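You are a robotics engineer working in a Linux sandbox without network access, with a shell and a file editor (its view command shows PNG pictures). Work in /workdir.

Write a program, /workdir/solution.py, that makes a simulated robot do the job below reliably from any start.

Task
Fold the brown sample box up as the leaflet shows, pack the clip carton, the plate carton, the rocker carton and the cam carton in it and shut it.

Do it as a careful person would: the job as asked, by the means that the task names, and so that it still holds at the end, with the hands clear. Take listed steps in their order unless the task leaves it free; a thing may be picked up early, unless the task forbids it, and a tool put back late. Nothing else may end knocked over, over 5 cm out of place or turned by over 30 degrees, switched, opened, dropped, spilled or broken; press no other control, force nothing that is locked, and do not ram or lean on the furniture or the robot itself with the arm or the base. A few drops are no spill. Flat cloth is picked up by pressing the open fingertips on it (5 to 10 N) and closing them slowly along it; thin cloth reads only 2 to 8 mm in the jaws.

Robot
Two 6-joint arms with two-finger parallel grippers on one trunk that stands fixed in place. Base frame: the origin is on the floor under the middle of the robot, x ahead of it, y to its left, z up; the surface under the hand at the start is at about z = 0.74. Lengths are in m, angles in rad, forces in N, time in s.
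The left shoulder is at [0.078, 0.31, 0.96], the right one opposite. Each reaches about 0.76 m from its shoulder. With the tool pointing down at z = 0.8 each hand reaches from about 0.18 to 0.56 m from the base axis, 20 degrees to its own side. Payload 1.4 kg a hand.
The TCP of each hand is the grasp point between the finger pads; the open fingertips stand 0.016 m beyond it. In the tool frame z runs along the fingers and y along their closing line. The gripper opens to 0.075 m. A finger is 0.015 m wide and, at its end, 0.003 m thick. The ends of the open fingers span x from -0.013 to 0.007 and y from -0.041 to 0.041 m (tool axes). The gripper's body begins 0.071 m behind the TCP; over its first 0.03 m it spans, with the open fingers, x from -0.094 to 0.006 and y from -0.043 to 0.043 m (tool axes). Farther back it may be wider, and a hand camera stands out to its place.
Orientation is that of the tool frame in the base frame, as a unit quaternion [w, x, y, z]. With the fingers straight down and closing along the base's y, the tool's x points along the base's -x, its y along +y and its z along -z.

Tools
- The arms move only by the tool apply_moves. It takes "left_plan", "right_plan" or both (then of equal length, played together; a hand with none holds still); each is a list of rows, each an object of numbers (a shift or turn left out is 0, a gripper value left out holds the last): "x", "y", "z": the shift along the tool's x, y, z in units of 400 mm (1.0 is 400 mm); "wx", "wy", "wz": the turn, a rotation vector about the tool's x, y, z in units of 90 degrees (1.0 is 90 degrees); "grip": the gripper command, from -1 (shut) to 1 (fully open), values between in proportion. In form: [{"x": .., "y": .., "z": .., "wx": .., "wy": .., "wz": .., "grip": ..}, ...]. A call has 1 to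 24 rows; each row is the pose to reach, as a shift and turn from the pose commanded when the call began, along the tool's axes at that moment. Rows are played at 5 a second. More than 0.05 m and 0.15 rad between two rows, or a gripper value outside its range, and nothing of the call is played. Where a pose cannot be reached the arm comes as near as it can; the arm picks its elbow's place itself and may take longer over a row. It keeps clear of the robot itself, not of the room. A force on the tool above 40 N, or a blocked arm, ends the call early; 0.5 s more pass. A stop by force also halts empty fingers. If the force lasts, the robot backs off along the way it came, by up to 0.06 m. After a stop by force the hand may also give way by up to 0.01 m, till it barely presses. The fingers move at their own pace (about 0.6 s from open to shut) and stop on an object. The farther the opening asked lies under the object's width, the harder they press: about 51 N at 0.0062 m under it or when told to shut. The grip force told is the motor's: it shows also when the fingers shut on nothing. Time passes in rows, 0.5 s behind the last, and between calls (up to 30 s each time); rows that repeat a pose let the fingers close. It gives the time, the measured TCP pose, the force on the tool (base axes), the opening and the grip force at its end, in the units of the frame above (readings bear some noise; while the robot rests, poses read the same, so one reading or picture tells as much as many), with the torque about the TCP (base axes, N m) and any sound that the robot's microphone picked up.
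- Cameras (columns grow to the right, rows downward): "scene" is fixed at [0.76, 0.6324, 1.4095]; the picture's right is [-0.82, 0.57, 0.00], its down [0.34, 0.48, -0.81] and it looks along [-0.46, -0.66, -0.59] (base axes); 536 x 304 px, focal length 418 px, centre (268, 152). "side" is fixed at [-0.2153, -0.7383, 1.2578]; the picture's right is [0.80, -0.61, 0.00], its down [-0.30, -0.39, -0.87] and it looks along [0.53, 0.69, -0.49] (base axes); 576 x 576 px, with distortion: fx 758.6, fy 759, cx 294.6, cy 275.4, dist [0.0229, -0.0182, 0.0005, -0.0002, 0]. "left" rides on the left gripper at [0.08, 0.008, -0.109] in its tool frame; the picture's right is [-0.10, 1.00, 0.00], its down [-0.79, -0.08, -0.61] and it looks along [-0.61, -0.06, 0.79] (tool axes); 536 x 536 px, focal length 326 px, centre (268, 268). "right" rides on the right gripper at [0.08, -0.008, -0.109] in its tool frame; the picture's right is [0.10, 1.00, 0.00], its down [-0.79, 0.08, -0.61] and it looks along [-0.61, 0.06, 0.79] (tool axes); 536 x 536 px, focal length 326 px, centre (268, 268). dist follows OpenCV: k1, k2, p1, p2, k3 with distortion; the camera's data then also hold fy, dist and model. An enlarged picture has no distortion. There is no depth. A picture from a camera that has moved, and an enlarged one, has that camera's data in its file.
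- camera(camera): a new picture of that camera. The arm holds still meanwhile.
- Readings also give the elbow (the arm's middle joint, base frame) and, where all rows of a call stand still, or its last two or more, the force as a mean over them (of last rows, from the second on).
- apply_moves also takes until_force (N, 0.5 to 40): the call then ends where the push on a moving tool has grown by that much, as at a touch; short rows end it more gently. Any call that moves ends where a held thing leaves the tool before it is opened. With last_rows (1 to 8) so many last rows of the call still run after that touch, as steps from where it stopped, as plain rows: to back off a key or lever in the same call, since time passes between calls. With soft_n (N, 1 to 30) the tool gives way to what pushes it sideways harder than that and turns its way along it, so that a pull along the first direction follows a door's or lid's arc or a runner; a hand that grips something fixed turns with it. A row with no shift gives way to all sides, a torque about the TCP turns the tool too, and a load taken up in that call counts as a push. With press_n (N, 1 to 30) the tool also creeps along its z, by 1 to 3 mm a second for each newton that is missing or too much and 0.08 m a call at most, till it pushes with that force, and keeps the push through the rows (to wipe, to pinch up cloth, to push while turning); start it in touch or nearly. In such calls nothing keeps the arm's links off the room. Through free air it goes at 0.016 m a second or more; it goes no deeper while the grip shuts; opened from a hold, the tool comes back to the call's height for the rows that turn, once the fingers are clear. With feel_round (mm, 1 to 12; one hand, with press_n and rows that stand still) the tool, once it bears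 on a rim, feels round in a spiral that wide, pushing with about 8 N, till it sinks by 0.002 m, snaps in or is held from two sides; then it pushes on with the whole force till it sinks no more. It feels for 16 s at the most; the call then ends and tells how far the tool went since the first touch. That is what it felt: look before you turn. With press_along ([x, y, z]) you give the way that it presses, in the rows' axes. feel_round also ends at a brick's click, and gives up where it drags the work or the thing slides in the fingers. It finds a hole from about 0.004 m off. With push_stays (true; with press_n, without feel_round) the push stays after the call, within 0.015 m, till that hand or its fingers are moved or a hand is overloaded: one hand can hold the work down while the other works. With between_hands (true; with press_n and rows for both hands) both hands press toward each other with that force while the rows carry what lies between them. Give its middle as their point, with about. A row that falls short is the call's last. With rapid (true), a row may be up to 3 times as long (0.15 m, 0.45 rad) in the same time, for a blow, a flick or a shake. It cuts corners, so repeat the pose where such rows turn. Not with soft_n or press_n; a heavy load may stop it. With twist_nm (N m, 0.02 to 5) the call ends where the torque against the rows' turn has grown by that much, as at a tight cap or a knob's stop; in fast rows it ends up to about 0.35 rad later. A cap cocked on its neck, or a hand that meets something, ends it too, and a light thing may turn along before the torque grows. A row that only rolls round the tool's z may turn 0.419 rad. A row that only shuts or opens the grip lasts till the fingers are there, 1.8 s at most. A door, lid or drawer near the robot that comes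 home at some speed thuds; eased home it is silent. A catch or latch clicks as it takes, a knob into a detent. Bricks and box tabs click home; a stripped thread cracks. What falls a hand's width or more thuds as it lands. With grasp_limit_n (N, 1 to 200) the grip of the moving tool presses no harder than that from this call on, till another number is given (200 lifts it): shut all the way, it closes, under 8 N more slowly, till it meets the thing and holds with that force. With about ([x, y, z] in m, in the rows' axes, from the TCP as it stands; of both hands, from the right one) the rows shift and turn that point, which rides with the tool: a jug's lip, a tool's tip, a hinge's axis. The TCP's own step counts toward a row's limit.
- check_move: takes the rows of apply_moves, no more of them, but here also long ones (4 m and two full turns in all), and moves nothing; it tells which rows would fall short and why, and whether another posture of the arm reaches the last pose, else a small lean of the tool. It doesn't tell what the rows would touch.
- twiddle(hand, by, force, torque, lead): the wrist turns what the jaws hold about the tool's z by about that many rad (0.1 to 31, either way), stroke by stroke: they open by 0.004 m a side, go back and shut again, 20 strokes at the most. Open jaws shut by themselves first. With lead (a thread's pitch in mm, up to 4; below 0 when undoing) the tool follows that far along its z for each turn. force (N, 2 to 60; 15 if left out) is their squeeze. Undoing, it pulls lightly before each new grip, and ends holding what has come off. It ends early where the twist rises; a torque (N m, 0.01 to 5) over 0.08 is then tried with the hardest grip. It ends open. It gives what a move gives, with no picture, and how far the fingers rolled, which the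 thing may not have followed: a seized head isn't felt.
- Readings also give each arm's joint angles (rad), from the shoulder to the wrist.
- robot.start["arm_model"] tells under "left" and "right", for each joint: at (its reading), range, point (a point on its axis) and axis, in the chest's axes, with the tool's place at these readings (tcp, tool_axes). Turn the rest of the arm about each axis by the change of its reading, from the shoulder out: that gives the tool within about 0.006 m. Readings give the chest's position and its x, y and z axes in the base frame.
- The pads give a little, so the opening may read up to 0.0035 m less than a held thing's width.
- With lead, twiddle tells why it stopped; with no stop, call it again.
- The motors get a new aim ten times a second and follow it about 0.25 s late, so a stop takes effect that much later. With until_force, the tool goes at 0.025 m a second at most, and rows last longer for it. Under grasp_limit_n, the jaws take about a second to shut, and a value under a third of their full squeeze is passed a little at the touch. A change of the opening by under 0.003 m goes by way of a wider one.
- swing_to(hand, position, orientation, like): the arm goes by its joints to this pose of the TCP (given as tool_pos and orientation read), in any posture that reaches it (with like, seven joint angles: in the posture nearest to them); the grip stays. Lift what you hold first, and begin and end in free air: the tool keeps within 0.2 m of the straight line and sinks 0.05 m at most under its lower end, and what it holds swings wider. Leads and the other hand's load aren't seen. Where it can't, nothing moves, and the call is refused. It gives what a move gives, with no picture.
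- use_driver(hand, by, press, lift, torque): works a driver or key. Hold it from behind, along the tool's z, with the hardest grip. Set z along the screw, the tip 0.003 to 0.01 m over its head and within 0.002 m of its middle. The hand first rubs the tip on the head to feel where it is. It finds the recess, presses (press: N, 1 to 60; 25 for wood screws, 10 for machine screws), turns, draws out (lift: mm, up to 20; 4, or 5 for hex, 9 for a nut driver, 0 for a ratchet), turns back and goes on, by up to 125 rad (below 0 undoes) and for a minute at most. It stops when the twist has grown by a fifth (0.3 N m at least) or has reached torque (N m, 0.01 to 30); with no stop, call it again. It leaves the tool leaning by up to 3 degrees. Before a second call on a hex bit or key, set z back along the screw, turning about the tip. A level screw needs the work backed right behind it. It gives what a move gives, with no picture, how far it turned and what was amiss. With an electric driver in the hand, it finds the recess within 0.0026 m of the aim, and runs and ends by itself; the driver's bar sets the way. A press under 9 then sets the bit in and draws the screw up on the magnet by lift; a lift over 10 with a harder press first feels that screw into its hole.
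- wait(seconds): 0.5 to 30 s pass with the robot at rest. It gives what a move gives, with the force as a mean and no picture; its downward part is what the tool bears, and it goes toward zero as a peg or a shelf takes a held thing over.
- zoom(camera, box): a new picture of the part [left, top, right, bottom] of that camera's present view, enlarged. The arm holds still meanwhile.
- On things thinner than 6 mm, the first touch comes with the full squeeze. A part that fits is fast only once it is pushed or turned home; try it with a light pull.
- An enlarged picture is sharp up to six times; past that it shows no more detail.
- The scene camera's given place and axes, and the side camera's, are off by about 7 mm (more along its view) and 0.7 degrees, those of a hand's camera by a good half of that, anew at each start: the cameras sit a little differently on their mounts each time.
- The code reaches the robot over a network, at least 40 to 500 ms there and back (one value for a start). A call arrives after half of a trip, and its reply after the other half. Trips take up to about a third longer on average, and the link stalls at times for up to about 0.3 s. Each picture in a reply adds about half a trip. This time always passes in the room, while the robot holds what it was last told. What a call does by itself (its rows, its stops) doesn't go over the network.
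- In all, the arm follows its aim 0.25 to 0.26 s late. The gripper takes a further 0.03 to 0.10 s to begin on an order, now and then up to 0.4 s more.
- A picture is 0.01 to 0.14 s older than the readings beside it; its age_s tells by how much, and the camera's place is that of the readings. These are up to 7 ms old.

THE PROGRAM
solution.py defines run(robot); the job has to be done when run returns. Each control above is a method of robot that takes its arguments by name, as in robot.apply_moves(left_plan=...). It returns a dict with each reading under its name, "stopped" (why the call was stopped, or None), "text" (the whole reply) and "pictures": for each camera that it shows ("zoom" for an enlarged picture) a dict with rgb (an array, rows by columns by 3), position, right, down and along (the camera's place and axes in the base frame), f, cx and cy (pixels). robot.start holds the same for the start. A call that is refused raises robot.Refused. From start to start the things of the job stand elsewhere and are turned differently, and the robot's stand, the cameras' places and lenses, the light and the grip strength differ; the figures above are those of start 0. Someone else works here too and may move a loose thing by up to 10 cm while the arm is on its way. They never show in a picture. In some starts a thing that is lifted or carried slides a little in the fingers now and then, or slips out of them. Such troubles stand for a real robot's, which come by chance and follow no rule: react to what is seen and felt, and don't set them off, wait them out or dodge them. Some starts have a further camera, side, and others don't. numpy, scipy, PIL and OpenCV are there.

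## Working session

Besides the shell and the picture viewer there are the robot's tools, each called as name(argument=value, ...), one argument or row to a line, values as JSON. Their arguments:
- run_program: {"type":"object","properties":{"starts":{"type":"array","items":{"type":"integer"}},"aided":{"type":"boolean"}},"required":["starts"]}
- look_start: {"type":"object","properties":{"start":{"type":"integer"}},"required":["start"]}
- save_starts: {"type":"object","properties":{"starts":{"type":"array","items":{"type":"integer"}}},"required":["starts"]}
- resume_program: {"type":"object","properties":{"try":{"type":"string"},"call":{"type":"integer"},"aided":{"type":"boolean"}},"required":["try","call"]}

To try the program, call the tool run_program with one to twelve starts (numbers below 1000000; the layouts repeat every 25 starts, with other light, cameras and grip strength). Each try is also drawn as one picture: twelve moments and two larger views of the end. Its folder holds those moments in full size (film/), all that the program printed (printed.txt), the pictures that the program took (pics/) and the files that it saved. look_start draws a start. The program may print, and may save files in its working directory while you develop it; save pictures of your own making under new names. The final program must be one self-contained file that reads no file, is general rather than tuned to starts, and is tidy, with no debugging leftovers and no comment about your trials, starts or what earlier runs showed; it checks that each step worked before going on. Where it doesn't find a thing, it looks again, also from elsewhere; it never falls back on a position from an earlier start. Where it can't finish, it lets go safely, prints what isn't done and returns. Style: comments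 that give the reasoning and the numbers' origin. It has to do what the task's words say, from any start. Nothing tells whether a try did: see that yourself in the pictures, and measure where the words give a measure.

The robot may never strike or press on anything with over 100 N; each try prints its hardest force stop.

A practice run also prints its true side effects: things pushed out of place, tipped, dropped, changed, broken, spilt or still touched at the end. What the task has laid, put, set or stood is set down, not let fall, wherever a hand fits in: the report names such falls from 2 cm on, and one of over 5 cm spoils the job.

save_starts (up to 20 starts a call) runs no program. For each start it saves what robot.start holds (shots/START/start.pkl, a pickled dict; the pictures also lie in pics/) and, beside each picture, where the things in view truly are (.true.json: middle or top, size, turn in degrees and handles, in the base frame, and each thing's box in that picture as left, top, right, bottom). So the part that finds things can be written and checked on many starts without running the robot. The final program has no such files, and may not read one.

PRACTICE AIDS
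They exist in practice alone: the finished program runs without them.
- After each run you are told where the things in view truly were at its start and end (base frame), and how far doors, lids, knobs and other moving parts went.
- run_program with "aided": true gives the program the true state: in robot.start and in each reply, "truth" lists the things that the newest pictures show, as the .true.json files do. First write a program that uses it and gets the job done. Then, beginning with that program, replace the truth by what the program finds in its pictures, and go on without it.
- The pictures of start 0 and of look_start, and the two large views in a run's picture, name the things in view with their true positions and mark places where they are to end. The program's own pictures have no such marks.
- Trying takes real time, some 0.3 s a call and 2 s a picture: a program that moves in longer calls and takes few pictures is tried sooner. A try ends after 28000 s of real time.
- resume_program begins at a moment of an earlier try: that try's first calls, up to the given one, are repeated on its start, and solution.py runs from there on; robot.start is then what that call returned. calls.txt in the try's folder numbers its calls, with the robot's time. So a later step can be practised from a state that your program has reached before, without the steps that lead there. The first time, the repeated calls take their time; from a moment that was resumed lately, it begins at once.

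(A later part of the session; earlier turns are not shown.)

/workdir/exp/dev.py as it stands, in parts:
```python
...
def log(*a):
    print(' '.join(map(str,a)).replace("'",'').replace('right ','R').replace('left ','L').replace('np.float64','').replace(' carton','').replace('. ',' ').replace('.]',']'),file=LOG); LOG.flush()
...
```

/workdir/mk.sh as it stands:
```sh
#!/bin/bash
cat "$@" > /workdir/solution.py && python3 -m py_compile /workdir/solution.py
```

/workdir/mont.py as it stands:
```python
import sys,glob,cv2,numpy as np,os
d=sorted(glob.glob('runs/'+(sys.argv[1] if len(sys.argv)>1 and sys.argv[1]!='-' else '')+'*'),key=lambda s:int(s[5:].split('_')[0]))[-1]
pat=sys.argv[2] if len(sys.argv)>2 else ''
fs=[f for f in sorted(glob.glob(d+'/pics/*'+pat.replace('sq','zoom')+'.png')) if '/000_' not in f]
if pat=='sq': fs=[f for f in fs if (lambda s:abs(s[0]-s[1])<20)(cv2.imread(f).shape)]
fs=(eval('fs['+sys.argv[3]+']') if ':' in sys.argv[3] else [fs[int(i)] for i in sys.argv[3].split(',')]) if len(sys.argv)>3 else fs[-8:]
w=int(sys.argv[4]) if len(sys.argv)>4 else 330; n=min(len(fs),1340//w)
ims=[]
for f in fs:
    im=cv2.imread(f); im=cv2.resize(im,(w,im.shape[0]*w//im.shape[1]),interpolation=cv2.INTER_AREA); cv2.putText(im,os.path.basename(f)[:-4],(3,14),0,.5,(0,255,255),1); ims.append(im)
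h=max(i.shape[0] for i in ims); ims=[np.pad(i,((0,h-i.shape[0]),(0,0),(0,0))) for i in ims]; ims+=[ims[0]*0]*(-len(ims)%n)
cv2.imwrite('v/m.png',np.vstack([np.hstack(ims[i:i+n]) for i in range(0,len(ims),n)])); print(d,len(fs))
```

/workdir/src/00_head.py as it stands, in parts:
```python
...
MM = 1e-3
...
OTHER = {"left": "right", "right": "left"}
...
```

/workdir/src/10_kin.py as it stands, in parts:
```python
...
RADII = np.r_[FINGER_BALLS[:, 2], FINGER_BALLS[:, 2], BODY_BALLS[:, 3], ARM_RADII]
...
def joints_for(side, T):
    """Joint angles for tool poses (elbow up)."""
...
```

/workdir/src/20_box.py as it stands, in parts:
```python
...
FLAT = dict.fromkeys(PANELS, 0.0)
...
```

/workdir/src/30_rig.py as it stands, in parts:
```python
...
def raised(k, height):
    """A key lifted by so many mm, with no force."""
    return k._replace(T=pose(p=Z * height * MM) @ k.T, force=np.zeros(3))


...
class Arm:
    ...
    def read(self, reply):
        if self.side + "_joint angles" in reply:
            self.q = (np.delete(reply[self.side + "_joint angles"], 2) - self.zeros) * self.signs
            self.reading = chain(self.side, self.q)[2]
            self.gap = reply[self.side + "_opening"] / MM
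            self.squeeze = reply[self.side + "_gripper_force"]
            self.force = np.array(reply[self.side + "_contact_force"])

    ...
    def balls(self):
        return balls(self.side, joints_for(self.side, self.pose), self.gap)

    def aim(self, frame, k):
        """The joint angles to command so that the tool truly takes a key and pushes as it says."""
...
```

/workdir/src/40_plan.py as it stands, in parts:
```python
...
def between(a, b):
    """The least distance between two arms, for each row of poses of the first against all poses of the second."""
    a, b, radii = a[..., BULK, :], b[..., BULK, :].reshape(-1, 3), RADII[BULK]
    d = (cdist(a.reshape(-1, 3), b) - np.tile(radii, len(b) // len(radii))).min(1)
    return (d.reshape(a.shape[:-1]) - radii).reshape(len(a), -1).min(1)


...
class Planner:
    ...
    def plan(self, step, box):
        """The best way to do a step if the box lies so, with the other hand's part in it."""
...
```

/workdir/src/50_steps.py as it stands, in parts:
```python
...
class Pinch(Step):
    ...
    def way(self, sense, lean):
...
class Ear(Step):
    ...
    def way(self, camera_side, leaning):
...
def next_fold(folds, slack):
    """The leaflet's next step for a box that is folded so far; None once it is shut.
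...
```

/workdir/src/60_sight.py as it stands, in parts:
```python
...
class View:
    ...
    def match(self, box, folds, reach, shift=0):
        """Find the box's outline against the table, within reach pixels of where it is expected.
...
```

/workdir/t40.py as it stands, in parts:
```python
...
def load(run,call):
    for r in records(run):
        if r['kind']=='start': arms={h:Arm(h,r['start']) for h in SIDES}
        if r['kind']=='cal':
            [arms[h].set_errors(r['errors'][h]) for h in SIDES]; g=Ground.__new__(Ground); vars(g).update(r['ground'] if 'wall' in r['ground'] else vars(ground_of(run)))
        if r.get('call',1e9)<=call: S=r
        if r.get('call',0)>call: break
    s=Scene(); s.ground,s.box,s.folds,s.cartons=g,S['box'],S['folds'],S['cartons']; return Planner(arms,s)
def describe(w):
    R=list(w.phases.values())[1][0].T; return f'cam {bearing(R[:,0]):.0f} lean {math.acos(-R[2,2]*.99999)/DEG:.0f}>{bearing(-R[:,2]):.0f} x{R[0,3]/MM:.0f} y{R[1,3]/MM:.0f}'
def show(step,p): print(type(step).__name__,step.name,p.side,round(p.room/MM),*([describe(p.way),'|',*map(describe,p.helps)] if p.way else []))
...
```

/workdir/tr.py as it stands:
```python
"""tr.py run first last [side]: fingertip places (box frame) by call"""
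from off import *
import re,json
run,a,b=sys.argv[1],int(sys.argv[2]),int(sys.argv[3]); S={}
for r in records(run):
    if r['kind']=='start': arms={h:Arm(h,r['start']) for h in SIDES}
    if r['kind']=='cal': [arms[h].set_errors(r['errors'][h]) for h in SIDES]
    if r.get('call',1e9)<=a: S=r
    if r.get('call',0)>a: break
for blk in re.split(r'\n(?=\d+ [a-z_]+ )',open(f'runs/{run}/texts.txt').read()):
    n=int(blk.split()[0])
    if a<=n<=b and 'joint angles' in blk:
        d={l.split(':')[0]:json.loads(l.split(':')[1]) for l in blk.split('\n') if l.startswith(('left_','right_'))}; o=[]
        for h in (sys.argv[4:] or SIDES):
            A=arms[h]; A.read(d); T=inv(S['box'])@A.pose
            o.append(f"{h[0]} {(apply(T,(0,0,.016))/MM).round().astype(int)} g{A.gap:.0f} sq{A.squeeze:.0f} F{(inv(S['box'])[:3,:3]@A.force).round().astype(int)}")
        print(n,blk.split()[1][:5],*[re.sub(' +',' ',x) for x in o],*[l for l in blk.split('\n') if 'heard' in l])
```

```bash
cd /workdir && cat t56.py; cat t40.py; cat exp/aid.py exp/x.py exp/y.py; cat exp/dev.py
```

```text
from t40 import *
P=at_call('070_start192',88); P.scene.box=on_table(.4,-.15,-70)
for s in SIDES:
    a=P.arms[s]; print(s,a.q.round(2),P.free_room(s,a.q[None],4),P.free_room(s,a.q[None],4,True),[None if (r:=P.route(s,q)) is None else len(r) for q in P.rests(s)])
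"""t40.py run call: plan the next fold from the state at that call"""
from off import *
import time
def load(run,call):
    for r in records(run):
        if r['kind']=='start': arms={h:Arm(h,r['start']) for h in SIDES}
        if r['kind']=='cal':
            [arms[h].set_errors(r['errors'][h]) for h in SIDES]; g=Ground.__new__(Ground); vars(g).update(r['ground'] if 'wall' in r['ground'] else vars(ground_of(run)))
        if r.get('call',1e9)<=call: S=r
        if r.get('call',0)>call: break
    s=Scene(); s.ground,s.box,s.folds,s.cartons=g,S['box'],S['folds'],S['cartons']; return Planner(arms,s)
def describe(w):
    R=list(w.phases.values())[1][0].T; return f'cam {bearing(R[:,0]):.0f} lean {math.acos(-R[2,2]*.99999)/DEG:.0f}>{bearing(-R[:,2]):.0f} x{R[0,3]/MM:.0f} y{R[1,3]/MM:.0f}'
def show(step,p): print(type(step).__name__,step.name,p.side,round(p.room/MM),*([describe(p.way),'|',*map(describe,p.helps)] if p.way else []))
if __name__=='__main__':
  for a in sys.argv[1:]:
    run,call=a.split(':'); P=load(run,int(call)); step=next_fold(P.scene.folds,dict.fromkeys(FLAT,3)); t=time.time(); p=P.plan(step,P.scene.box); show(step,p)
    for side,w in [(p.side,p.way)]+[(OTHER[p.side],h) for h in p.helps] if p.way else []:
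        print('   ',max((round(np.linalg.norm((chain(side,P.arms[side].aim(P.scene.box,k))[2]-P.scene.box@k.T)[:3,3])/MM),round(np.linalg.norm(k.force)),ph) for ph,k in outline_of(w)),end='')
    print()
def at_call(run,call):
    """planner with the arms as they stood after a call"""
    import re,json
    P=load(run,call)
    for blk in re.split(r'\n(?=\d+ [a-z_]+ )',open(f'runs/{run}/texts.txt').read()):
        if int(blk.split()[0])<=call and 'joint angles' in blk: d={l.split(':')[0]:json.loads(l.split(':')[1]) for l in blk.split('\n') if l.startswith(('left_','right_'))}
    for a in P.arms.values(): a.read(d)
    return P
COUNT={}; T0=time.time(); BUDGET=[4200]
_attempt2=Job.attempt
def attempt2(self,step,plan):
    k=(type(step).__name__,step.name); COUNT[k]=COUNT.get(k,0)+1
    if COUNT[k]>{'Pinch':10,'Slide':10,'Shift':8,'Carry':8,'Drag':6,'Shut':3,'Roll':3}.get(k[0],4) or time.time()-T0>BUDGET[0]: raise Enough(f'too many {k}')
    _attempt2(self,step,plan)
Job.attempt=attempt2

for p in 'Roll.tuck Roll.close Roll.shut Shut.wings Shut.catch Shut.curl Shut.tuck Shut.enter Shut.home Shut.leave'.split(): FILM[p]=('scene',(0,0,40),0.3)
_go2=Hands.go
def go2(self,phase,*a,**k):
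    _go2(self,phase,*a,**k)
    if isinstance(self.step,Shut) and 'Shut.'+phase in FILM and '' in TRUTH:
        Bi=inv(true_box()); c=apply(Bi,TRUTH['lid']['centre'])/MM; l=TRUTH['lid']['now']; f=TRUTH['lid flap']['now']
        b=min(np.arange(30,100,.5),key=lambda b:np.linalg.norm(lid_point(b,l,71.5)-c[1:]))
        a=self.rig.arms[self.side]; T=inv(GAUGE[0]@true_box())@a.pose; tips=sorted(apply(T,np.array([(7,s*a.gap/2,TIP) for s in(1,-1)])*MM)/MM,key=lambda p:p[1])
        log(f'        b {b:.0f} T {b+l:.0f} f {f:.0f} edge',ints(lid_point(b,l,LID+36.5*cos(f),36.5*sin(f))),'end',ints(lid_point(b,l,LID)),'tips',*[ints(t[1:]) for t in tips],f'tilt {math.atan2(-T[1,2],-T[2,2])/DEG:.0f}')
Hands.go=go2
_go3=Hands.go; _put=Hands.put_down
def go3(self,phase,*a,**k):
    if isinstance(self.step,Shut) and phase=='catch': self.eyes.picture(self.side)
    _go3(self,phase,*a,**k)
    if isinstance(self.step,Shut) and phase in('wings','catch','curl','tuck','enter'): self.eyes.picture(self.side)
def put(self,side,way):
    if isinstance(self.step,Shut) and self.begun: self.eyes.picture(side)
    _put(self,side,way)
Hands.go=go3; Hands.put_down=put

_attempt3=Job.attempt
def attempt3(self,step,plan):
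    if 'wing' in step.name or isinstance(step,Ear) or COUNT.get(('Shut','lid'),0)>=1: raise Enough('next')
    _attempt3(self,step,plan)
Job.attempt=attempt3
Job.finish=lambda self: None
Job.MOST_SETBACKS=1
import pickle,time,traceback
TXT=open('texts.txt','w'); LOG=open('log.txt','w'); PK=open('shots.pkl','wb')
np.set_printoptions(precision=3,suppress=True,linewidth=200)
def log(*a):
    print(' '.join(map(str,a)).replace("'",'').replace('right ','R').replace('left ','L').replace('np.float64','').replace(' carton','').replace('. ',' ').replace('.]',']'),file=LOG); LOG.flush()
TRUTH={}; NOW=[0]; CALLS=[0]; TAG=['']; JOB=[]
_call=Rig.call
def take(r):
    NOW[0]=r.get('time',NOW[0])
    for t in r.get('truth',[]): TRUTH[t['name'].replace('brown sample box','').strip()]=dict(t,t=NOW[0])
def dump(**d): pickle.dump(d,PK); PK.flush()
def state(): s=JOB[0].scene; return dict(box=s.box,folds=dict(s.folds),cartons=dict(s.cartons))
def call(self,name,**a):
    try: r=_call(self,name,**a)
    except Setback as e: log('  REFUSED',e,a.get('hand'),*[x.q.round(2) for x in self.arms.values()],np.round(a.get('like',0),2)); raise
    CALLS[0]+=1; take(r)
    print(CALLS[0],name,r['text'],file=TXT,flush=True)
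    for l in r['text'].split('\n'):
        if not l.startswith(('left_','right_','time','chest','taken','left joints','right joints','stops so')) and 'times; it has' not in l: log('  NOTE',l[:160])
    if r.get('pictures') and a['camera'] in SIDES:
        dump(kind='shot',cam=a['camera'],pic=r['pictures'][a['camera']],read={h:(x.q,x.gap) for h,x in self.arms.items()},truth=dict(TRUTH),t=NOW[0],tag=TAG[0],call=CALLS[0],**state())
    return r
Rig.call=call
def angles(age=0): return {k:v['now'] for k,v in TRUTH.items() if 'now' in v and v['t']>=NOW[0]-age}
def true_box():
    b=TRUTH['']; return on_table(*b['centre'][:2],b['yaw']-180)
SEEN={}
def changes(A,SEEN=SEEN,tol=2.5):
    d={k:round(v) for k,v in A.items() if abs(v-SEEN.get(k,0))>tol}; SEEN.update(d); return d
FIXED={}
def zoom(job,cam,at=(0,0,30),size=0.35):
    rig=job.mover.rig
    if cam not in FIXED: FIXED[cam]=rig.call('camera',camera=cam)['pictures'][cam]
    c=FIXED[cam]; p=apply(job.scene.box,np.array(at)*MM)
    d=np.array([c['right'],c['down'],c['along']])@(p-c['position']); u,v=c['cx']+c['f']*d[0]/d[2],c['cy']+c['f']*d[1]/d[2]
    H,W=c['rgb'].shape[:2]; b=min(H/2,c['f']*size/2/d[2]); a=b*W/H
    u=np.clip(u,a,W-a); v=np.clip(v,b,H-b)
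    rig.call('zoom',camera=cam,box=[int(u-a),int(v-b),int(u+a),int(v+b)])
FILM={}; PHASE=['']
def ints(v): return ','.join(str(int(round(x))) for x in v)
def state_of(h,side,k):
    arm=h.rig.arms[side]; Bi=inv(h.frame)
    return f'err {ints((apply(Bi@arm.pose,k.at)-apply(k.T,k.at))/MM)} gap {arm.gap:.0f}/{k.gap:.0f} sq {arm.squeeze:.0f} F {ints(Bi[:3,:3]@arm.force)}'
def slid(h):
    if '' not in TRUTH or TRUTH['']['t']<NOW[0]: return ''
    d=place_of(inv(h.frame)@GAUGE[0]@true_box())*(1e3,1e3,1); return 'box '+ints(d) if abs(d).max()>2.5 else ''
_go=Hands.go
def go(self,phase,*a,**k):
    PHASE[0]=phase; _go(self,phase,*a,**k); more=''
    f=FILM.get(type(self.step).__name__+'.'+phase)
    if f: zoom(JOB[0],*f); more=changes(angles(),PHASE_SEEN,1.5); more=f'{more} {slid(self)}'
    log(f'    {phase}:',state_of(self,self.side,self.plan.way.phases[phase][-1]),more)
Hands.go=go; PHASE_SEEN={}
def describe(w):
    R=list(w.phases.values())[1][0].T; return f'cam {bearing(R[:,0]):.0f} lean {math.acos(-R[2,2]*.99999)/DEG:.0f}>{bearing(-R[:,2]):.0f} x{R[0,3]/MM:.0f}'
def pl(T): return ints(place_of(T)*(1000,1000,1))
_attempt=Job.attempt; _perform=Hands.perform
def perform(self):
    PHASE[0]='approach'
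    try: r=_perform(self)
    except Setback as e: log('  SETBACK',PHASE[0],str(e)[:90]); raise
    if not r: log('  REPLAN')
    return r
Hands.perform=perform
def attempt(self,step,plan):
    to=self.scene.box@step.moves[-1] if step.name=='box' else self.scene.box@step.target if hasattr(step,'target') else None
    log(f'#{CALLS[0]} {type(step).__name__} {step.name} {plan.side[0]}{plan.room/MM:.0f}',describe(plan.way),'|',*map(describe,plan.helps),'' if to is None else 'to '+pl(to))
    dump(kind='step',type=type(step).__name__,name=step.name,result=step.result,call=CALLS[0],**state()); TAG[0]=step.name
    _attempt(self,step,plan); s=self.scene
    log('  =>',pl(s.cartons[step.name]) if step.name in s.cartons else pl(s.box),changes(s.folds),extra(self))
def extra(job):
    if '' not in TRUTH: return ''
    s=job.scene; d=(place_of(s.box)-place_of(GAUGE[0]@true_box()))*(1e3,1e3,1); d[2]=wrap(d[2]); A=angles(12)
    bad={k:round(v) for k,v in A.items() if abs(v-s.folds[k])>4.5 and k not in hidden(s.folds)}
    return (f'OFF {ints(d)} ' if TRUTH['']['t']>NOW[0]-12 and (np.hypot(*d[:2])>5.5 or abs(d[2])>1.5) else '')+(f'TRUE {bad}' if bad else '')
Job.attempt=attempt
_bearings=Eyes.get_bearings
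def bearings(self):
    _bearings(self); dump(kind='cal',errors={h:a.errors for h,a in self.arms.items()},ground=vars(self.scene.ground),**state()); log('box',pl(self.scene.box),{n:pl(c) for n,c in self.scene.cartons.items()})
    if '' in TRUTH: GAUGE[0]=pose(p=self.scene.box[:3,3]-true_box()[:3,3])
Eyes.get_bearings=bearings; GAUGE=[np.eye(4)]
_run=run; _init=Job.__init__; _print=print; _work=Job.work; _fit=fit_shape
def init(self,robot): _init(self,robot); JOB.append(self)
Job.__init__=init
def work(self):
    try: _work(self)
    except Setback as e: log('WORK',e); raise
Job.work=work
def fit_shape(views,guesses,unsure):
    n,left=_fit(views,guesses,unsure); log(f'    look {len(views)}:',[round(Shape(n).doubt(v),2) for v in views],(left[:3]*(1e3,1e3,1)).round(1),[(round(n[3+i]),round(left[3+i],1)) for i in map(list(PANELS).index,unsure[:3])]); return n,left
EXTRA=[0]
class Enough(Exception): pass
def run(robot):
    if not all(h in robot.start.get('pictures',{}) for h in SIDES):
        pics={}
        for h in SIDES: r=robot.camera(camera=h); pics[h]=r['pictures'][h]
        robot.start.update(robot.wait(seconds=0.5)); robot.start['pictures']=pics; EXTRA[0]=3
    take(robot.start); dump(kind='start',start=robot.start); t=time.time()
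    try: _run(robot)
    except Enough as e: log('GAVE UP',e)
    except Exception: log(traceback.format_exc())
    log(f'end {NOW[0]:.0f}s real {time.time()-t:.0f}s calls {CALLS[0]}')
```

```bash
cd /workdir && grep -n -A40 'Roll' runs/070_start182/log.txt | cut -c1-200 | head -75
```

```text
168:#349 Roll front wall l7 cam -167 lean 37>142 x-49 | cam -136 lean 18>-60 x3 cam 130 lean 0>-180 x62 
169-    down: err 3,-2,1 gap 5/3 sq 0 F 0,-1,2 
170-    raise: err 3,-6,8 gap 73/75 sq 0 F -2,3,0 
171-    over: err -6,29,-27 gap 50/50 sq 1 F 1,2,1 
172-  SETBACK over the fingers did not get to their place (over)
173-    look 2: [0.0, 0.0] [0.6 0.7 0.1] [(17, (1.0)), (31, (5.1)), (1, (5.6))]
174-  => 423,-143,10 {front wall: 17, wall top: 31, Rfront ear: 78} TRUE {inner wall: 16, wall top: 16}
175:#369 Roll front wall l7 cam -163 lean 44>133 x-49 | cam -136 lean 18>-60 x3 cam 130 lean 0>-180 x62 
176-    down: err 2,-1,1 gap 4/3 sq 0 F 0,-1,2 
177-    raise: err 1,-5,7 gap 75/75 sq 0 F -1,4,1 
178-    over: err 1,-1,4 gap 50/50 sq 1 F 0,0,5 
179-    tuck: err 1,2,7 gap 50/50 sq 1 F 0,2,8 {Rside: 80, Rback ear: 95, front wall: 92, Rfront ear: 99, Lside: 80, Lback ear: 90, inner wall: 63, Lfront ear: 100, wall top: 28} 
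180-    close: err 3,5,9 gap 38/37 sq 1 F -1,2,8 {Rside: 82, front wall: 90, Rfront ear: 91, Lside: 82, inner wall: 93, Lfront ear: 92, wall top: 26} 
181-    push: err 3,2,4 gap 30/27 sq 17 F 0,3,9 
182-    shut: err 1,4,7 gap 12/12 sq 58 F 0,0,10 {Rside: 88, Lside: 88, inner wall: 123, Lfront ear: 90, wall top: 56} 
183-    held: err 1,4,0 gap 9/10 sq 21 F 0,0,4 
184-    held: err 1,4,0 gap 9/10 sq 14 F 0,3,3 
185-  NOTE Rhand out of reach, approached as far as the arm can: row 15 (row 15: the arm would meet the other arm; short by 0.008 m and 0.017 rad)
186-  SETBACK held a hand fell short
187-  NOTE Lhand out of reach, approached as far as the arm can: row 1 (row 1: the arm would meet the other arm; short by 0.009 m and 0.017 rad)
188-  NOTE Lhand out of reach, approached as far as the arm can: row 5 (row 5: the arm would meet the other arm; short by 0.013 m and 0.0 rad)
189-  NOTE Lhand out of reach, approached as far as the arm can: row 3 (row 3: the arm would meet the other arm; short by 0.01 m and 0.0 rad)
190-  NOTE Lhand out of reach, approached as far as the arm can: row 1 (row 1: the arm would meet the other arm; short by 0.01 m and 0.0 rad)
191-    look 2: [0.0, 0.0] [0.5 0.7 0.1] [(51, (0.7)), (45, (3.0)), (58, (3.1))]
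192-  => 421,-143,10 {front wall: 51, wall top: 45, inner wall: 58, Lfront ear: 86, Rfront ear: 82} TRUE {inner wall: 70, wall top: 34}
193:#413 Roll front wall l14 cam -163 lean 44>133 x-49 | cam -140 lean 32>-90 x3 cam 130 lean 0>-180 x62 
194-    down: err 1,0,1 gap 75/75 sq 0 F -1,0,2 
195-    raise: err -1,1,1 gap 75/75 sq 0 F -1,6,-1 
196-    over: err -2,3,-3 gap 50/50 sq 2 F 0,2,3 
197-    tuck: err -2,8,-8 gap 50/50 sq 2 F 0,-1,3 {Rside: 84, front wall: 84, Rfront ear: 89, Lside: 85, inner wall: 90, wall top: 32} 
198-    close: err -4,19,-20 gap 38/37 sq 1 F 0,1,2 {Rside: 87, front wall: 89, Lside: 87, inner wall: 111, wall top: 50} 
199-    push: err -6,13,-19 gap 23/27 sq 1 F 0,0,3 
200-    shut: err -7,3,-1 gap 12/12 sq 54 F -3,9,8 {back wall: 5, front wall: 91, inner wall: 122, wall top: 57} 
201-    held: err -4,5,-19 gap 10/10 sq 20 F 0,-1,-1 
202-    held: err -5,5,-18 gap 10/10 sq 13 F 1,-1,0 
203-  NOTE Rhand out of reach, approached as far as the arm can: row 16 (row 16: the arm would meet the other arm; short by 0.006 m and 0.017 rad)
204-  SETBACK held a hand fell short
205-  NOTE Lhand out of reach, approached as far as the arm can: row 5 (row 5: the arm would meet the other arm; short by 0.012 m and 0.0 rad)
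206-  NOTE Lhand out of reach, approached as far as the arm can: row 3 (row 3: the arm would meet the other arm; short by 0.004 m and 0.0 rad)
207-  NOTE Lhand out of reach, approached as far as the arm can: row 1 (row 1: the arm would meet the other arm; short by 0.012 m and 0.0 rad)
208-    look 2: [0.0, 0.0] [0.6 0.7 0.1] [(54, (0.7)), (42, (3.3)), (54, (3.4))]
209-  => 413,-156,7 {front wall: 54, wall top: 42, inner wall: 54, Rfront ear: 79} TRUE {inner wall: 64, wall top: 34}
210:GAVE UP too many (Roll, front wall)
211-end 928s real 1167s calls 456
```

```bash
cd /workdir && grep -n -B8 -A45 'Roll' runs/070_start191/log.txt | cut -c1-200 | head -75
```

```text
164-    look 2: [0.0, 0.0] [0.5 0.8 0.1] [(16, (0.8))]
165-  => 387,11,-21 {wall top: 16} TRUE {wall top: 5, inner wall: 15}
166-#370 Shift box l39 cam -90 lean 11>-180 x-84 | to 320,30,-70
167-    down: err 2,-2,3 gap 32/32 sq 0 F -1,0,2 
168-    grip: err -1,0,1 gap 2/3 sq 26 F -1,0,0 
169-    leave: err -1,-2,-4 gap 32/32 sq 0 F 0,0,-1 
170-    look 2: [0.0, 0.02] [0.8 0.8 0.1] []
171-  => 351,24,-63 {Rside: 75} TRUE {wall top: 5, inner wall: 15}
172:#386 Roll front wall l10 cam -167 lean 37>142 x-49 | cam -179 lean 18>-60 x-3 cam -126 lean 30>-0 x70 
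173-    down: err 1,0,3 gap 4/3 sq 0 F 0,-1,1 
174-    raise: err -2,-6,1 gap 75/75 sq 0 F 1,3,0 
175-    over: err -2,2,1 gap 50/50 sq 1 F -1,2,5 
176-    tuck: err -2,5,13 gap 50/50 sq 2 F -3,-1,10 {front wall: 94, Lside: 78, Rside: 77, wall top: 27, Lfront ear: 111, Rfront ear: 108, inner wall: 50, Lback ear: 94, Rback ear: 93} 
177-    close: err -2,2,21 gap 39/37 sq 2 F -4,2,21 {wall top: 25, Lfront ear: 109, inner wall: 61} 
178-    push: err -3,-4,26 gap 29/27 sq 23 F -7,0,26 
179-  NOTE stopped in row 6 (Lhand): the force on the tool passed its limit at 44 N (the readings are from after the stop); the commanded pose is now the measured one
180-  SETBACK shut stopped in row 6 (Lhand): the force on the tool passed its limit at 44 N (the readings
181-    look 2: [0.04, 0.0] [0.7 0.4 0.1] [(53, (0.9)), (17, (3.9)), (40, (3.5))]
182-  => 351,25,-63 {front wall: 53, inner wall: 40, Lfront ear: 89, Rside: 79} TRUE {wall top: 12, inner wall: 46}
183:#415 Roll front wall l7 cam -163 lean 44>133 x-49 | cam -179 lean 18>-60 x-3 cam -126 lean 30>-0 x70 
184-    down: err 1,2,5 gap 74/75 sq 0 F -2,-3,0 
185-    raise: err -3,-4,-4 gap 75/75 sq 2 F -2,3,-1 
186-  NOTE stopped in row 8 (Lhand): the held thing Lthe tool; the commanded pose is now the measured one
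187-    over: err -3,10,-10 gap 49/50 sq 0 F 2,3,0 
188-    tuck: err -4,12,-18 gap 49/50 sq 0 F 0,3,0 {front wall: 52, Rside: 80, wall top: 11, Lfront ear: 88, Rfront ear: 91, inner wall: 46} 
189-  SETBACK tuck the fingers did not get to their place (tuck)
190-    look 2: [0.03, 0.0] [0.7 0.4 0.1] [(51, (0.8)), (26, (3.6)), (33, (3.2))]
191-  => 351,24,-63 {wall top: 26, inner wall: 33} TRUE {wall top: 11, inner wall: 46}
192:#440 Roll front wall l10 cam -163 lean 44>133 x-49 | cam -179 lean 18>-60 x-3 cam -126 lean 30>-0 x70 
193-    down: err -1,1,2 gap 75/75 sq 0 F -3,-3,1 
194-    raise: err -4,-4,-4 gap 75/75 sq 0 F -3,2,-1 
195-  NOTE stopped in row 8 (Lhand): the held thing Lthe tool; the commanded pose is now the measured one
196-    over: err -3,9,-11 gap 49/50 sq 0 F 2,2,0 
197-    tuck: err -6,13,-17 gap 49/50 sq 0 F 1,2,-1 {} 
198-  SETBACK tuck the fingers did not get to their place (tuck)
199-    look 2: [0.03, 0.0] [0.7 0.4 0.1] [(50, (0.9)), (30, (3.6)), (30, (3.2))]
200-  => 350,24,-63 {front wall: 50, wall top: 30, inner wall: 30} TRUE {wall top: 12, inner wall: 46}
201:GAVE UP too many (Roll, front wall)
202-end 860s real 1079s calls 466
```

```bash
cd /workdir && ls runs/070_start191/pics | grep -i zoom | head; python3 mont.py 070_start191 zoom 0:4 700; python3 tr.py 070_start191 415 430 left | cut -c1-200 | head -20
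```

```text
447_zoom.json
447_zoom.png
449_zoom.json
449_zoom.png
477_zoom.json
477_zoom.png
502_zoom.json
502_zoom.png
runs/070_start191 4
416 swing l [-210 84 201] g12 sq0 F[2 2 1]
417 apply l [-210 84 201] g12 sq0 F[ 1 1 -1]
418 swing l [-211 84 202] g12 sq0 F[1 1 1]
420 apply l [-211 84 202] g12 sq0 F[1 0 0]
421 apply l [-211 84 202] g12 sq0 F[ 0 0 -1]
422 swing l [-45 88 109] g12 sq0 F[-1 -1 1]
423 apply l [-42 91 111] g74 sq0 F[-2 -3 0]
424 apply l [-41 91 50] g74 sq0 F[-2 -3 0]
425 apply l [-45 46 53] g75 sq2 F[-2 3 -1]
426 apply l [-45 73 40] g49 sq0 F[ 0 0 -1]
427 apply l [-44 75 37] g49 sq0 F[2 3 0]
428 apply l [-46 74 16] g49 sq0 F[0 3 0]
430 apply l [-47 74 16] g49 sq0 F[0 1 0]
```

View /workdir/v/m.png

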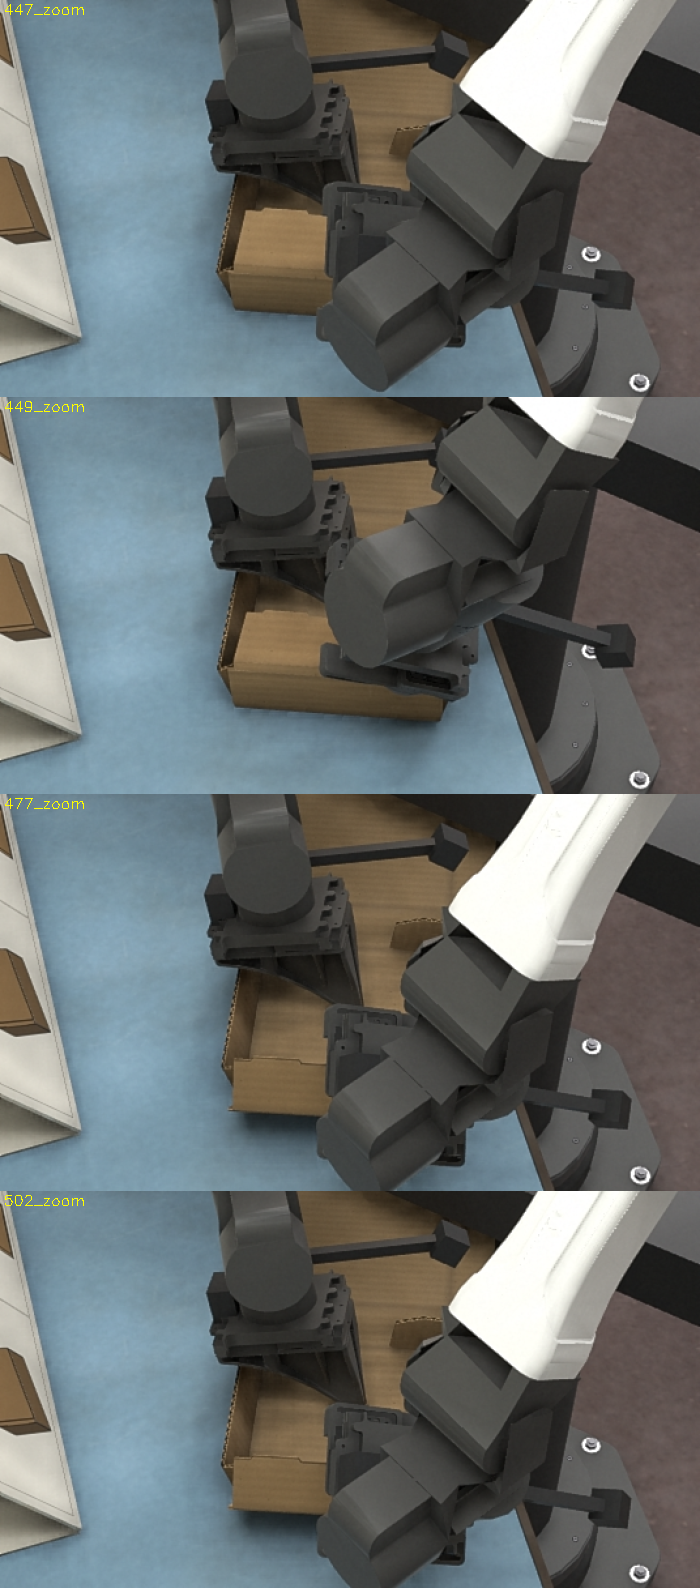

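```bash
cd /workdir && cat > t57.py <<'E'
import sys,glob,re
for g in sys.argv[1:]:
  for f in sorted(glob.glob(f'runs/{g}/log.txt')):
    t=open(f).read()
    for blk in re.split(r'\n(?=#\d)',t):
        if re.match(r'#\d+ Roll',blk):
            o=[]
            for ph,e,F in re.findall(r'    (raise|over|tuck|close|push|shut): err -?\d+,(\S+) .*? F (\S+)',blk): o.append(f'{ph[:2]} {e}/{F.split(",")[2]}')
            w=re.search(r'tuck:.*front wall: (\d+)',blk)
            print(f[5:8],f.split('start')[1][:3],' '.join(o[:6]),'w',w and w[1],'held',blk.count('held:'),'SB' if 'SETBACK' in blk else '', 'click' if 'click' in blk else '')
E
python3 t57.py '06[0-9]*' '070*' | cut -c1-170
```

```text
061 102  w None held 0 SB 
061 102 ra -7,8/-1 ov 1,6/4 tu 3,5/7 cl 0,7/7 pu -2,10/9 sh -4,12/13 w None held 10 SB click
061 102 ra -1,4/3 ov 18,-26/1 w None held 0 SB 
068 125 ra -3,4/-1 ov 2,6/7 tu 3,6/6 cl 3,-5/4 pu 3,-3/5 sh 1,-3/8 w None held 10  click
068 126 ra -3,1/1 ov 24,-22/-1 w None held 0 SB 
068 126 ra -3,3/1 ov 1,4/6 tu 2,1/6 cl 5,-3/4 pu 2,-3/4 sh 0,0/9 w None held 10  click
068 128 ra -3,3/0 ov 3,6/5 tu 2,6/8 cl 0,14/17 w None held 0 SB 
068 128 ra -5,-4/-1 ov -5,-8/1 tu 0,-3/4 cl -1,0/7 pu -2,1/9 sh -3,3/14 w None held 10  click
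068 129 ra -4,2/0 ov 3,5/6 tu 3,4/7 cl 2,3/10 pu -1,7/8 sh -1,9/10 w None held 10  click
068 131 ra -1,2/0 ov 0,2/3 tu 0,9/8 cl -1,12/9 pu 4,-16/4 sh 0,-5/7 w 92 held 13 SB 
069 150 ra -2,3/1 ov 4,4/7 tu 4,11/9 cl 0,18/20 pu -1,22/21 sh -2,24/22 w None held 3  click
069 151 ra -3,4/-1 ov 3,2/4 tu 3,10/8 cl 0,17/16 pu 2,-2/8 sh -1,2/9 w None held 3  click
069 152 ra -4,7/-1 ov 1,10/7 tu 1,4/5 cl 1,-1/2 pu 1,1/9 sh -2,5/10 w 87 held 3  click
069 154 ra -4,3/1 ov 6,10/9 tu 9,23/17 cl 8,36/25 pu 15,29/20 sh 0,33/18 w 88 held 0 SB 
069 156 ra -5,7/3 ov 1,7/6 tu 1,4/7 cl 5,-3/7 pu 2,-2/6 sh 2,-5/5 w None held 3  click
069 159 ra -3,5/-1 ov 3,5/6 tu 5,10/11 cl 2,18/18 pu 8,-15/0 sh 4,-6/8 w None held 4  click
069 162 ra -2,5/0 ov 2,4/6 tu 4,9/10 cl 0,19/20 pu 5,-1/4 sh 1,-1/10 w None held 3  click
069 166 ra -3,2/0 ov 4,1/4 tu 6,7/9 cl 2,17/22 pu 1,2/7 sh 0,5/12 w None held 3 SB click
070 175 ra -3,2/0 ov 1,3/5 tu 1,7/6 cl -2,14/15 pu -1,2/8 sh -2,5/11 w 92 held 3  click
070 178 ra -3,4/0 ov 2,3/5 tu 2,7/10 cl -1,15/18 pu 3,-8/2 sh -1,-4/7 w 92 held 2  click
070 179 ra -4,4/0 ov 3,3/4 tu 4,10/8 cl 1,17/14 pu 2,-12/0 sh -1,-5/8 w 92 held 5  click
070 180  w None held 0 SB 
070 180 ra -4,5/0 ov -1,3/4 tu 0,6/8 cl 5,-6/2 pu 3,-12/3 sh 2,-5/8 w 91 held 2  click
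070 181 ra -3,7/0 ov 0,4/4 tu 0,4/7 cl 3,-2/4 pu 3,-1/8 sh 1,-5/5 w 91 held 3  click
070 182 ra -6,8/0 ov 29,-27/1 w None held 0 SB 
070 182 ra -5,7/1 ov -1,4/5 tu 2,7/8 cl 5,9/8 pu 2,4/9 sh 4,7/10 w 92 held 2 SB 
070 182 ra 1,1/-1 ov 3,-3/3 tu 8,-8/3 cl 19,-20/2 pu 13,-19/3 sh 3,-1/8 w 84 held 2 SB 
070 185 ra -4,3/0 ov 1,5/4 tu 3,4/5 cl 3,-1/6 pu 1,-1/6 sh 1,2/11 w 90 held 3  click
070 189 ra -4,3/-1 ov 0,3/4 tu 1,3/6 cl 3,-1/5 pu 2,0/7 sh 2,4/12 w 91 held 4  click
070 191 ra -6,1/0 ov 2,1/5 tu 5,13/10 cl 2,21/21 pu -4,26/26 w 94 held 0 SB 
070 191 ra -4,-4/-1 ov 10,-10/0 tu 12,-18/0 w 52 held 0 SB 
070 191 ra -4,-4/-1 ov 9,-11/0 tu 13,-17/-1 w None held 0 SB 
070 196 ra -4,7/0 ov 1,4/8 tu 1,3/6 cl -2,4/7 pu -3,5/9 sh -4,7/9 w 91 held 3  click
070 199  w None held 0 SB 
070 199 ra -2,5/-1 ov 3,2/4 tu 3,7/6 cl 0,9/11 pu -3,12/12 sh -5,13/12 w 91 held 3  click
```

```bash
cd /workdir && grep -c "meet the other arm" runs/0[5-7]*/log.txt | grep -v ':0'; cat src/10_kin.py | sed -n 60,112p; sed -n 1,3p runs/070_start182/calls.txt | cut -c1-300; grep -n '^39[0-9] ' runs/070_start182/calls.txt | cut -c1-200 | head -5
```

```text
runs/059_start113/log.txt:4
runs/061_start102/log.txt:5
runs/070_start175/log.txt:14
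runs/070_start182/log.txt:9
runs/070_start185/log.txt:6
    R = T[..., :3, :3]
    knuckle = T[..., :3, 3] - R @ WRIST_TO_TCP - ARM_BASE[side]
    out = unit(knuckle * (1, 1, 0))
    across, z = np.cross(Z, out), R[..., 2]
    sideways = np.arcsin(np.clip(-dot(z, across), -1, 1))
    pitch = np.arctan2(dot(z, out), z[..., 2]) % (2 * math.pi)
    x0 = np.cos(pitch)[..., None] * out - np.sin(pitch)[..., None] * Z
    roll = np.arctan2(-dot(R[..., 1], x0), dot(R[..., 0], x0))
    r = dot(knuckle, out) - SHOULDER_OUT - WRIST_LINK * np.sin(pitch)
    h = knuckle[..., 2] - WRIST_LINK * np.cos(pitch)
    bend = np.arccos(np.clip((r * r + h * h - UPPER_ARM ** 2 - FOREARM ** 2) / (2 * UPPER_ARM * FOREARM), -1, 1))
    lift = np.arctan2(r, h) - np.arctan2(FOREARM * np.sin(bend), UPPER_ARM + FOREARM * np.cos(bend))
    bend = bend + FOREARM_KINK
    return np.stack([np.arctan2(out[..., 1], out[..., 0]), lift, bend, pitch - lift - bend, sideways, roll], -1)


def joint_room(q):
    """The least room to a limit in rad. An elbow within 0.2 rad of straight counts as at its limit."""
    return np.minimum(np.minimum(q - JOINT_LOW, JOINT_HIGH - q).min(-1), (q[..., 2] - FOREARM_KINK - 0.2) / 2)


def wind_up(side, q, force, at):
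    """How far the soft joints must be aimed past q for the hand to push with a force at a point."""
    points, axes, _ = chain(side, q)
    return dot(np.cross(axes, at[..., None, :] - points), force[..., None, :]) / STIFFNESS


def weight_torques(side, q):
    """What the arm's own weight loads each joint with (link masses in kg, usual for arms of this size)."""
    points, axes, T = chain(side, q)
    middles = (points[..., 1:5, :] + points[..., 2:6, :]) / 2
    centres = [*np.moveaxis(middles, -2, 0), T[..., :3, :] @ (-0.035, 0, -0.095, 1)]
    return sum(-9.81 * mass * np.cross(axes, centre[..., None, :] - points)[..., 2] * (np.arange(6) < borne_by)
               for mass, centre, borne_by in zip((1.47, 0.98, 0.47, 0.4, 0.7), centres, range(2, 7)))


def balls(side, q, gap):
    """Centres of the balls (see RADII) that stand for an arm; gap is the jaws' opening in mm."""
    points, axes, T = chain(side, q)
    x, z, r = FINGER_BALLS.T
    local = np.vstack([np.c_[x, r, z], np.c_[x, -r, z], BODY_BALLS[:, :3]])
    slide = np.r_[np.ones(len(r)), -np.ones(len(r)), np.zeros(len(BODY_BALLS))][:, None] * Y
    local = local + np.asarray(gap)[..., None, None] * MM / 2 * slide
    hand = local @ np.swapaxes(T[..., :3, :3], -1, -2) + T[..., None, :3, 3]
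    _, shoulder, elbow, wrist, knuckle, _ = np.moveaxis(points, -2, 0)
    straight = unit(elbow - wrist)
    forearm = math.cos(FOREARM_KINK) * straight + math.sin(FOREARM_KINK) * np.cross(axes[..., 1, :], straight)
    links = [knuckle - 0.072 * axes[..., 4, :], (wrist + knuckle) / 2 - 0.01 * axes[..., 4, :]]
    links += [wrist + length * forearm for length in (0, 0.055, 0.11, 0.16, 0.21)]
    links += [elbow + t * (shoulder - elbow) for t in (0, 0.25, 0.5)]
    return np.concatenate([hand, np.stack(links, -2)], -2)


1 1.4 s apply_moves
2 3.8 s swing_to
3 4.1 s camera
390:390 814.8 s apply_moves
391:391 816.1 s apply_moves
392:392 817.8 s swing_to
393:393 819.5 s swing_to
394:394 821.2 s swing_to
```

```bash
cd /workdir && sed -n 1,40p src/10_kin.py; for r in 175 185; do grep -n -B12 -A3 "meet the other arm" runs/070_start$r/log.txt | grep -v "^--" | cut -c1-190 | grep -v ' b [0-9]' | head -18; done
```

```text
# ---------------------------------------------------------------- the arms' geometry

# Link sizes, worked out from robot.start["arm_model"]; both arms are built alike.
SHOULDER_OUT, UPPER_ARM, WRIST_LINK = 0.02, 0.264, 0.074
FOREARM, FOREARM_KINK = math.hypot(0.245, 0.06), math.atan2(0.06, 0.245)
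WRIST_TO_TCP = np.array([0.044, 0.0, 0.1663])
ARM_BASE = {"left": np.array([0.06, 0.3, 0.96]), "right": np.array([0.06, -0.3, 0.96])}
JOINT_LOW = np.array([-2.583, -1.536, 0.035, -1.536, -1.536, -2.059])
JOINT_HIGH = np.array([2.583, 2.059, 3.054, 1.536, 1.536, 2.059])
STIFFNESS = np.array([80.0, 80.0, 80.0, 10.0, 10.0, 10.0])  # N m per rad that a joint is pushed off its aim
FULL_GAP, TIP = 75.0, 16.0  # mm: the widest opening, and the fingertips beyond the TCP

# The hand as balls, in mm of the tool frame. A finger is a triangular plate: its edge on the camera's
# side (+x) is straight, the other one slopes, and it thickens on the outside. Rows: x, z, radius.
FINGER_BALLS = np.array([(6, 14, 2), (-7, 14, 2), (5, 0, 3), (-19, 0, 3), (3, -15, 5), (-13, -16, 5), (-30, -17, 5),
                         (0, -31, 8), (-21, -33, 8), (-43, -36, 8), (-4, -56, 15), (-30, -56, 15), (-56, -58, 14),
                         (-82, -66, 13)]) * MM
# Rows: x, y, z, radius. The rail plate, the motor with its plug, the knuckle, the camera and its stalk.
BODY_BALLS = np.array([(-14, 24, -80, 25), (-14, -24, -80, 25), (-74, 24, -80, 25), (-74, -24, -80, 25),
                       (-44, 0, -105, 34), (-44, 0, -138, 34), (-85, 0, -108, 18), (-44, 0, -170, 45),
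                       (83, 0, -125, 25), (45, 0, -130, 15), (10, 0, -136, 15)]) * MM
# The wrist with its outstanding motor, the forearm, the elbow and the upper arm.
ARM_RADII = np.array([42, 42, 50, 42, 40, 42, 48, 55, 42, 42]) * MM
RADII = np.r_[FINGER_BALLS[:, 2], FINGER_BALLS[:, 2], BODY_BALLS[:, 3], ARM_RADII]
FINGERS, BEHIND_FINGERS, ALL_BALLS = slice(0, 2 * len(FINGER_BALLS)), slice(2 * len(FINGER_BALLS), None), slice(None)


def dot(a, b):
    return (a * b).sum(-1)


def chain(side, q):
    """Points on the six joints' axes, those axes, and the tool's pose, for any array of joint angles.

    The joints are counted the same way for both arms: yaw, shoulder, elbow, wrist pitch,
    wrist sideways (0 is straight) and roll.
    """
    yaw, lift, bend, wrist_pitch, sideways, roll = np.moveaxis(q, -1, 0)[..., None]
    out, across = np.cos(yaw) * X + np.sin(yaw) * Y, np.cos(yaw) * Y - np.sin(yaw) * X

411-    near: err 1,0,3 gap 41/42 sq 22 F 0,0,1 
412-    lower: err 0,1,-1 gap 41/42 sq 23 F 1,-1,3 
413-    open: err 0,2,0 gap 49/49 sq 0 F -1,2,-1 
414-    leave: err 0,2,-4 gap 49/49 sq 0 F 0,0,0 
415-    look 2: [0.07, 0.04] [0.6 0.8 0.1] []
416-  => 296,-35,2 {} 
417-#833 Shut lid r15 cam 167 lean 44>-120 x-14 | cam 180 lean 55>90 x76 cam 150 lean 50>60 x72 
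418-    down: err 0,0,1 gap 74/75 sq 0 F 0,0,1 
419-    raise: err 1,3,0 gap 75/75 sq 0 F -1,-3,0 
420-    wings: err 0,5,-1 gap 75/75 sq 0 F 0,-3,0 {front wall: 90, wall top: 77, inner wall: 102, Llid wing: 90, lid: 60, lid flap: 68, Rlid wing: 92} box -3,1,0
422-    lower: err 1,-1,-3 gap 75/75 sq 0 F 2,4,1 
423:  NOTE Rhand out of reach, approached as far as the arm can: row 3 (row 3: the arm would meet the other arm; short by 0.003 m and 0.052 rad)
424-    catch: err -1,4,-1 gap 61/45 sq 0 F 3,4,1 {lid: 64} box -3,1,0
426:  NOTE Rhand out of reach, approached as far as the arm can: row 1 (row 1: the arm would meet the other arm; short by 0.006 m and 0.052 rad)
427-  SETBACK curl a hand fell short
428:  NOTE Rhand out of reach, approached as far as the arm can: row 1 (row 1: the arm would meet the other arm; short by 0.003 m and 0.017 rad)
429:  NOTE Rhand out of reach, approached as far as the arm can: row 4 (row 4: the arm would meet the other arm; short by 0.007 m and 0.0 rad)
430-    look 2: [0.0, 0.0] [0.8 0.9 0.2] [(40, (0.9)), (45, (0.8)), (66, (0.9))]
427-    near: err 0,0,2 gap 41/42 sq 22 F 2,-1,0 
428-    lower: err 1,0,1 gap 41/42 sq 21 F 1,-1,4 
429-    open: err -1,2,1 gap 49/49 sq 0 F 0,0,0 
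430-    leave: err 1,2,-3 gap 49/49 sq 0 F -1,0,-2 
431-    look 2: [0.03, 0.08] [0.6 0.8 0.1] []
432-  => 289,23,2 {} 
433-#865 Shut lid r12 cam 167 lean 44>-120 x-14 | cam 180 lean 55>90 x76 cam 150 lean 50>60 x72 
434-    down: err 4,0,3 gap 75/75 sq 0 F 0,0,1 
435-    raise: err 2,3,2 gap 75/75 sq 0 F 1,-1,1 
436-    wings: err 0,3,-2 gap 75/75 sq 0 F 0,-2,0 {wall top: 78, inner wall: 101, lid: 60, Llid wing: 90, lid flap: 64, Rlid wing: 92} 
438-    lower: err 0,1,-3 gap 75/75 sq 0 F 2,3,1 
439:  NOTE Rhand out of reach, approached as far as the arm can: row 5 (row 5: the arm would meet the other arm; short by 0.002 m and 0.105 rad)
440-    catch: err -1,-1,-2 gap 48/47 sq 0 F -2,-5,0 {lid: 67, lid flap: 66} 
442-    curl: err -2,-5,-3 gap 48/47 sq 1 F 0,1,0 {lid: 73, lid flap: 96} 
444:  NOTE Rhand out of reach, approached as far as the arm can: row 5 (row 5: the arm would meet the other arm; short by 0.004 m and 0.035 rad)
445-    tuck: err -2,-6,2 gap 48/47 sq 1 F 0,0,2 {lid: 82} 
447:  NOTE Rhand out of reach, approached as far as the arm can: row 1 (row 1: the arm would meet the other arm; short by 0.003 m and 0.0 rad)
448-  SETBACK enter a hand fell short
```

```bash
cd /workdir && ./mk.sh src/*.py && cat > t58.py <<'E'
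from t40 import *
for a,phs in (('070_start175:833',['catch','curl']),('070_start185:865',['catch','tuck','enter']),('070_start182:369',['held']),('070_start182:413',['held'])):
    run,call=a.split(':'); P=load(run,int(call)); step=next_fold(P.scene.folds,dict.fromkeys(FLAT,3)); p=P.plan(step,P.scene.box); show(step,p)
    if isinstance(step,Roll):
        w=[w for w in step.choice.ways if describe(w).startswith('cam -163 lean 44>133 x-49')][0]; p=p._replace(way=w)
    o=OTHER[p.side]; B=P.scene.box; hk=p.helps[1].phases['down'][0]
    for ph in phs:
        k=p.way.phases[ph][-1]
        for nm,f in (('true',lambda s,k:joints_for(s,B@k.T)),('read',lambda s,k:P.arms[s].aim(B,raised(k,0))),('aim',lambda s,k:P.arms[s].aim(B,k))):
            A=balls(p.side,f(p.side,k),k.gap); H=balls(o,f(o,hk),4); D=cdist(A,H)-RADII[:,None]-RADII[None]; i,j=np.unravel_index(D.argmin(),D.shape)
            print('  ',ph,nm,round(between(A[None],H)[0]/MM),round(D.min()/MM),i,j,end=';')
        print()
E
python3 t58.py
```

```text
Shut lid right 15 cam 167 lean 44>-120 x-14 y-258 | cam 180 lean 55>90 x76 y61 cam 150 lean 50>60 x72 y82
   catch true 27 27 39 44;   catch read 15 15 39 44;   catch aim 7 7 39 44;
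   curl true 34 34 39 44;   curl read 22 22 39 44;   curl aim 22 22 39 44;
Shut lid right 12 cam 167 lean 44>-120 x-14 y-257 | cam 180 lean 55>90 x76 y61 cam 150 lean 50>60 x72 y82
   catch true 27 27 39 44;   catch read 20 20 39 44;   catch aim 10 10 39 44;
   tuck true 21 16 13 29;   tuck read 18 14 13 29;   tuck aim 13 13 41 46;
   enter true 48 37 13 29;   enter read 41 31 13 29;   enter aim 48 48 39 44;
Roll front wall left 7 cam -163 lean 44>133 x-49 y183 | cam -136 lean 18>-60 x3 y-30 cam 130 lean 0>-180 x62 y74
   held true 21 21 30 36;   held read 20 19 27 29;   held aim 3 1 12 36;
Roll front wall left 14 cam -163 lean 44>133 x-49 y97 | cam -140 lean 32>-90 x3 y-33 cam 130 lean 0>-180 x62 y74
   held true 21 21 30 36;   held read 20 19 27 29;   held aim 4 1 12 36;
```

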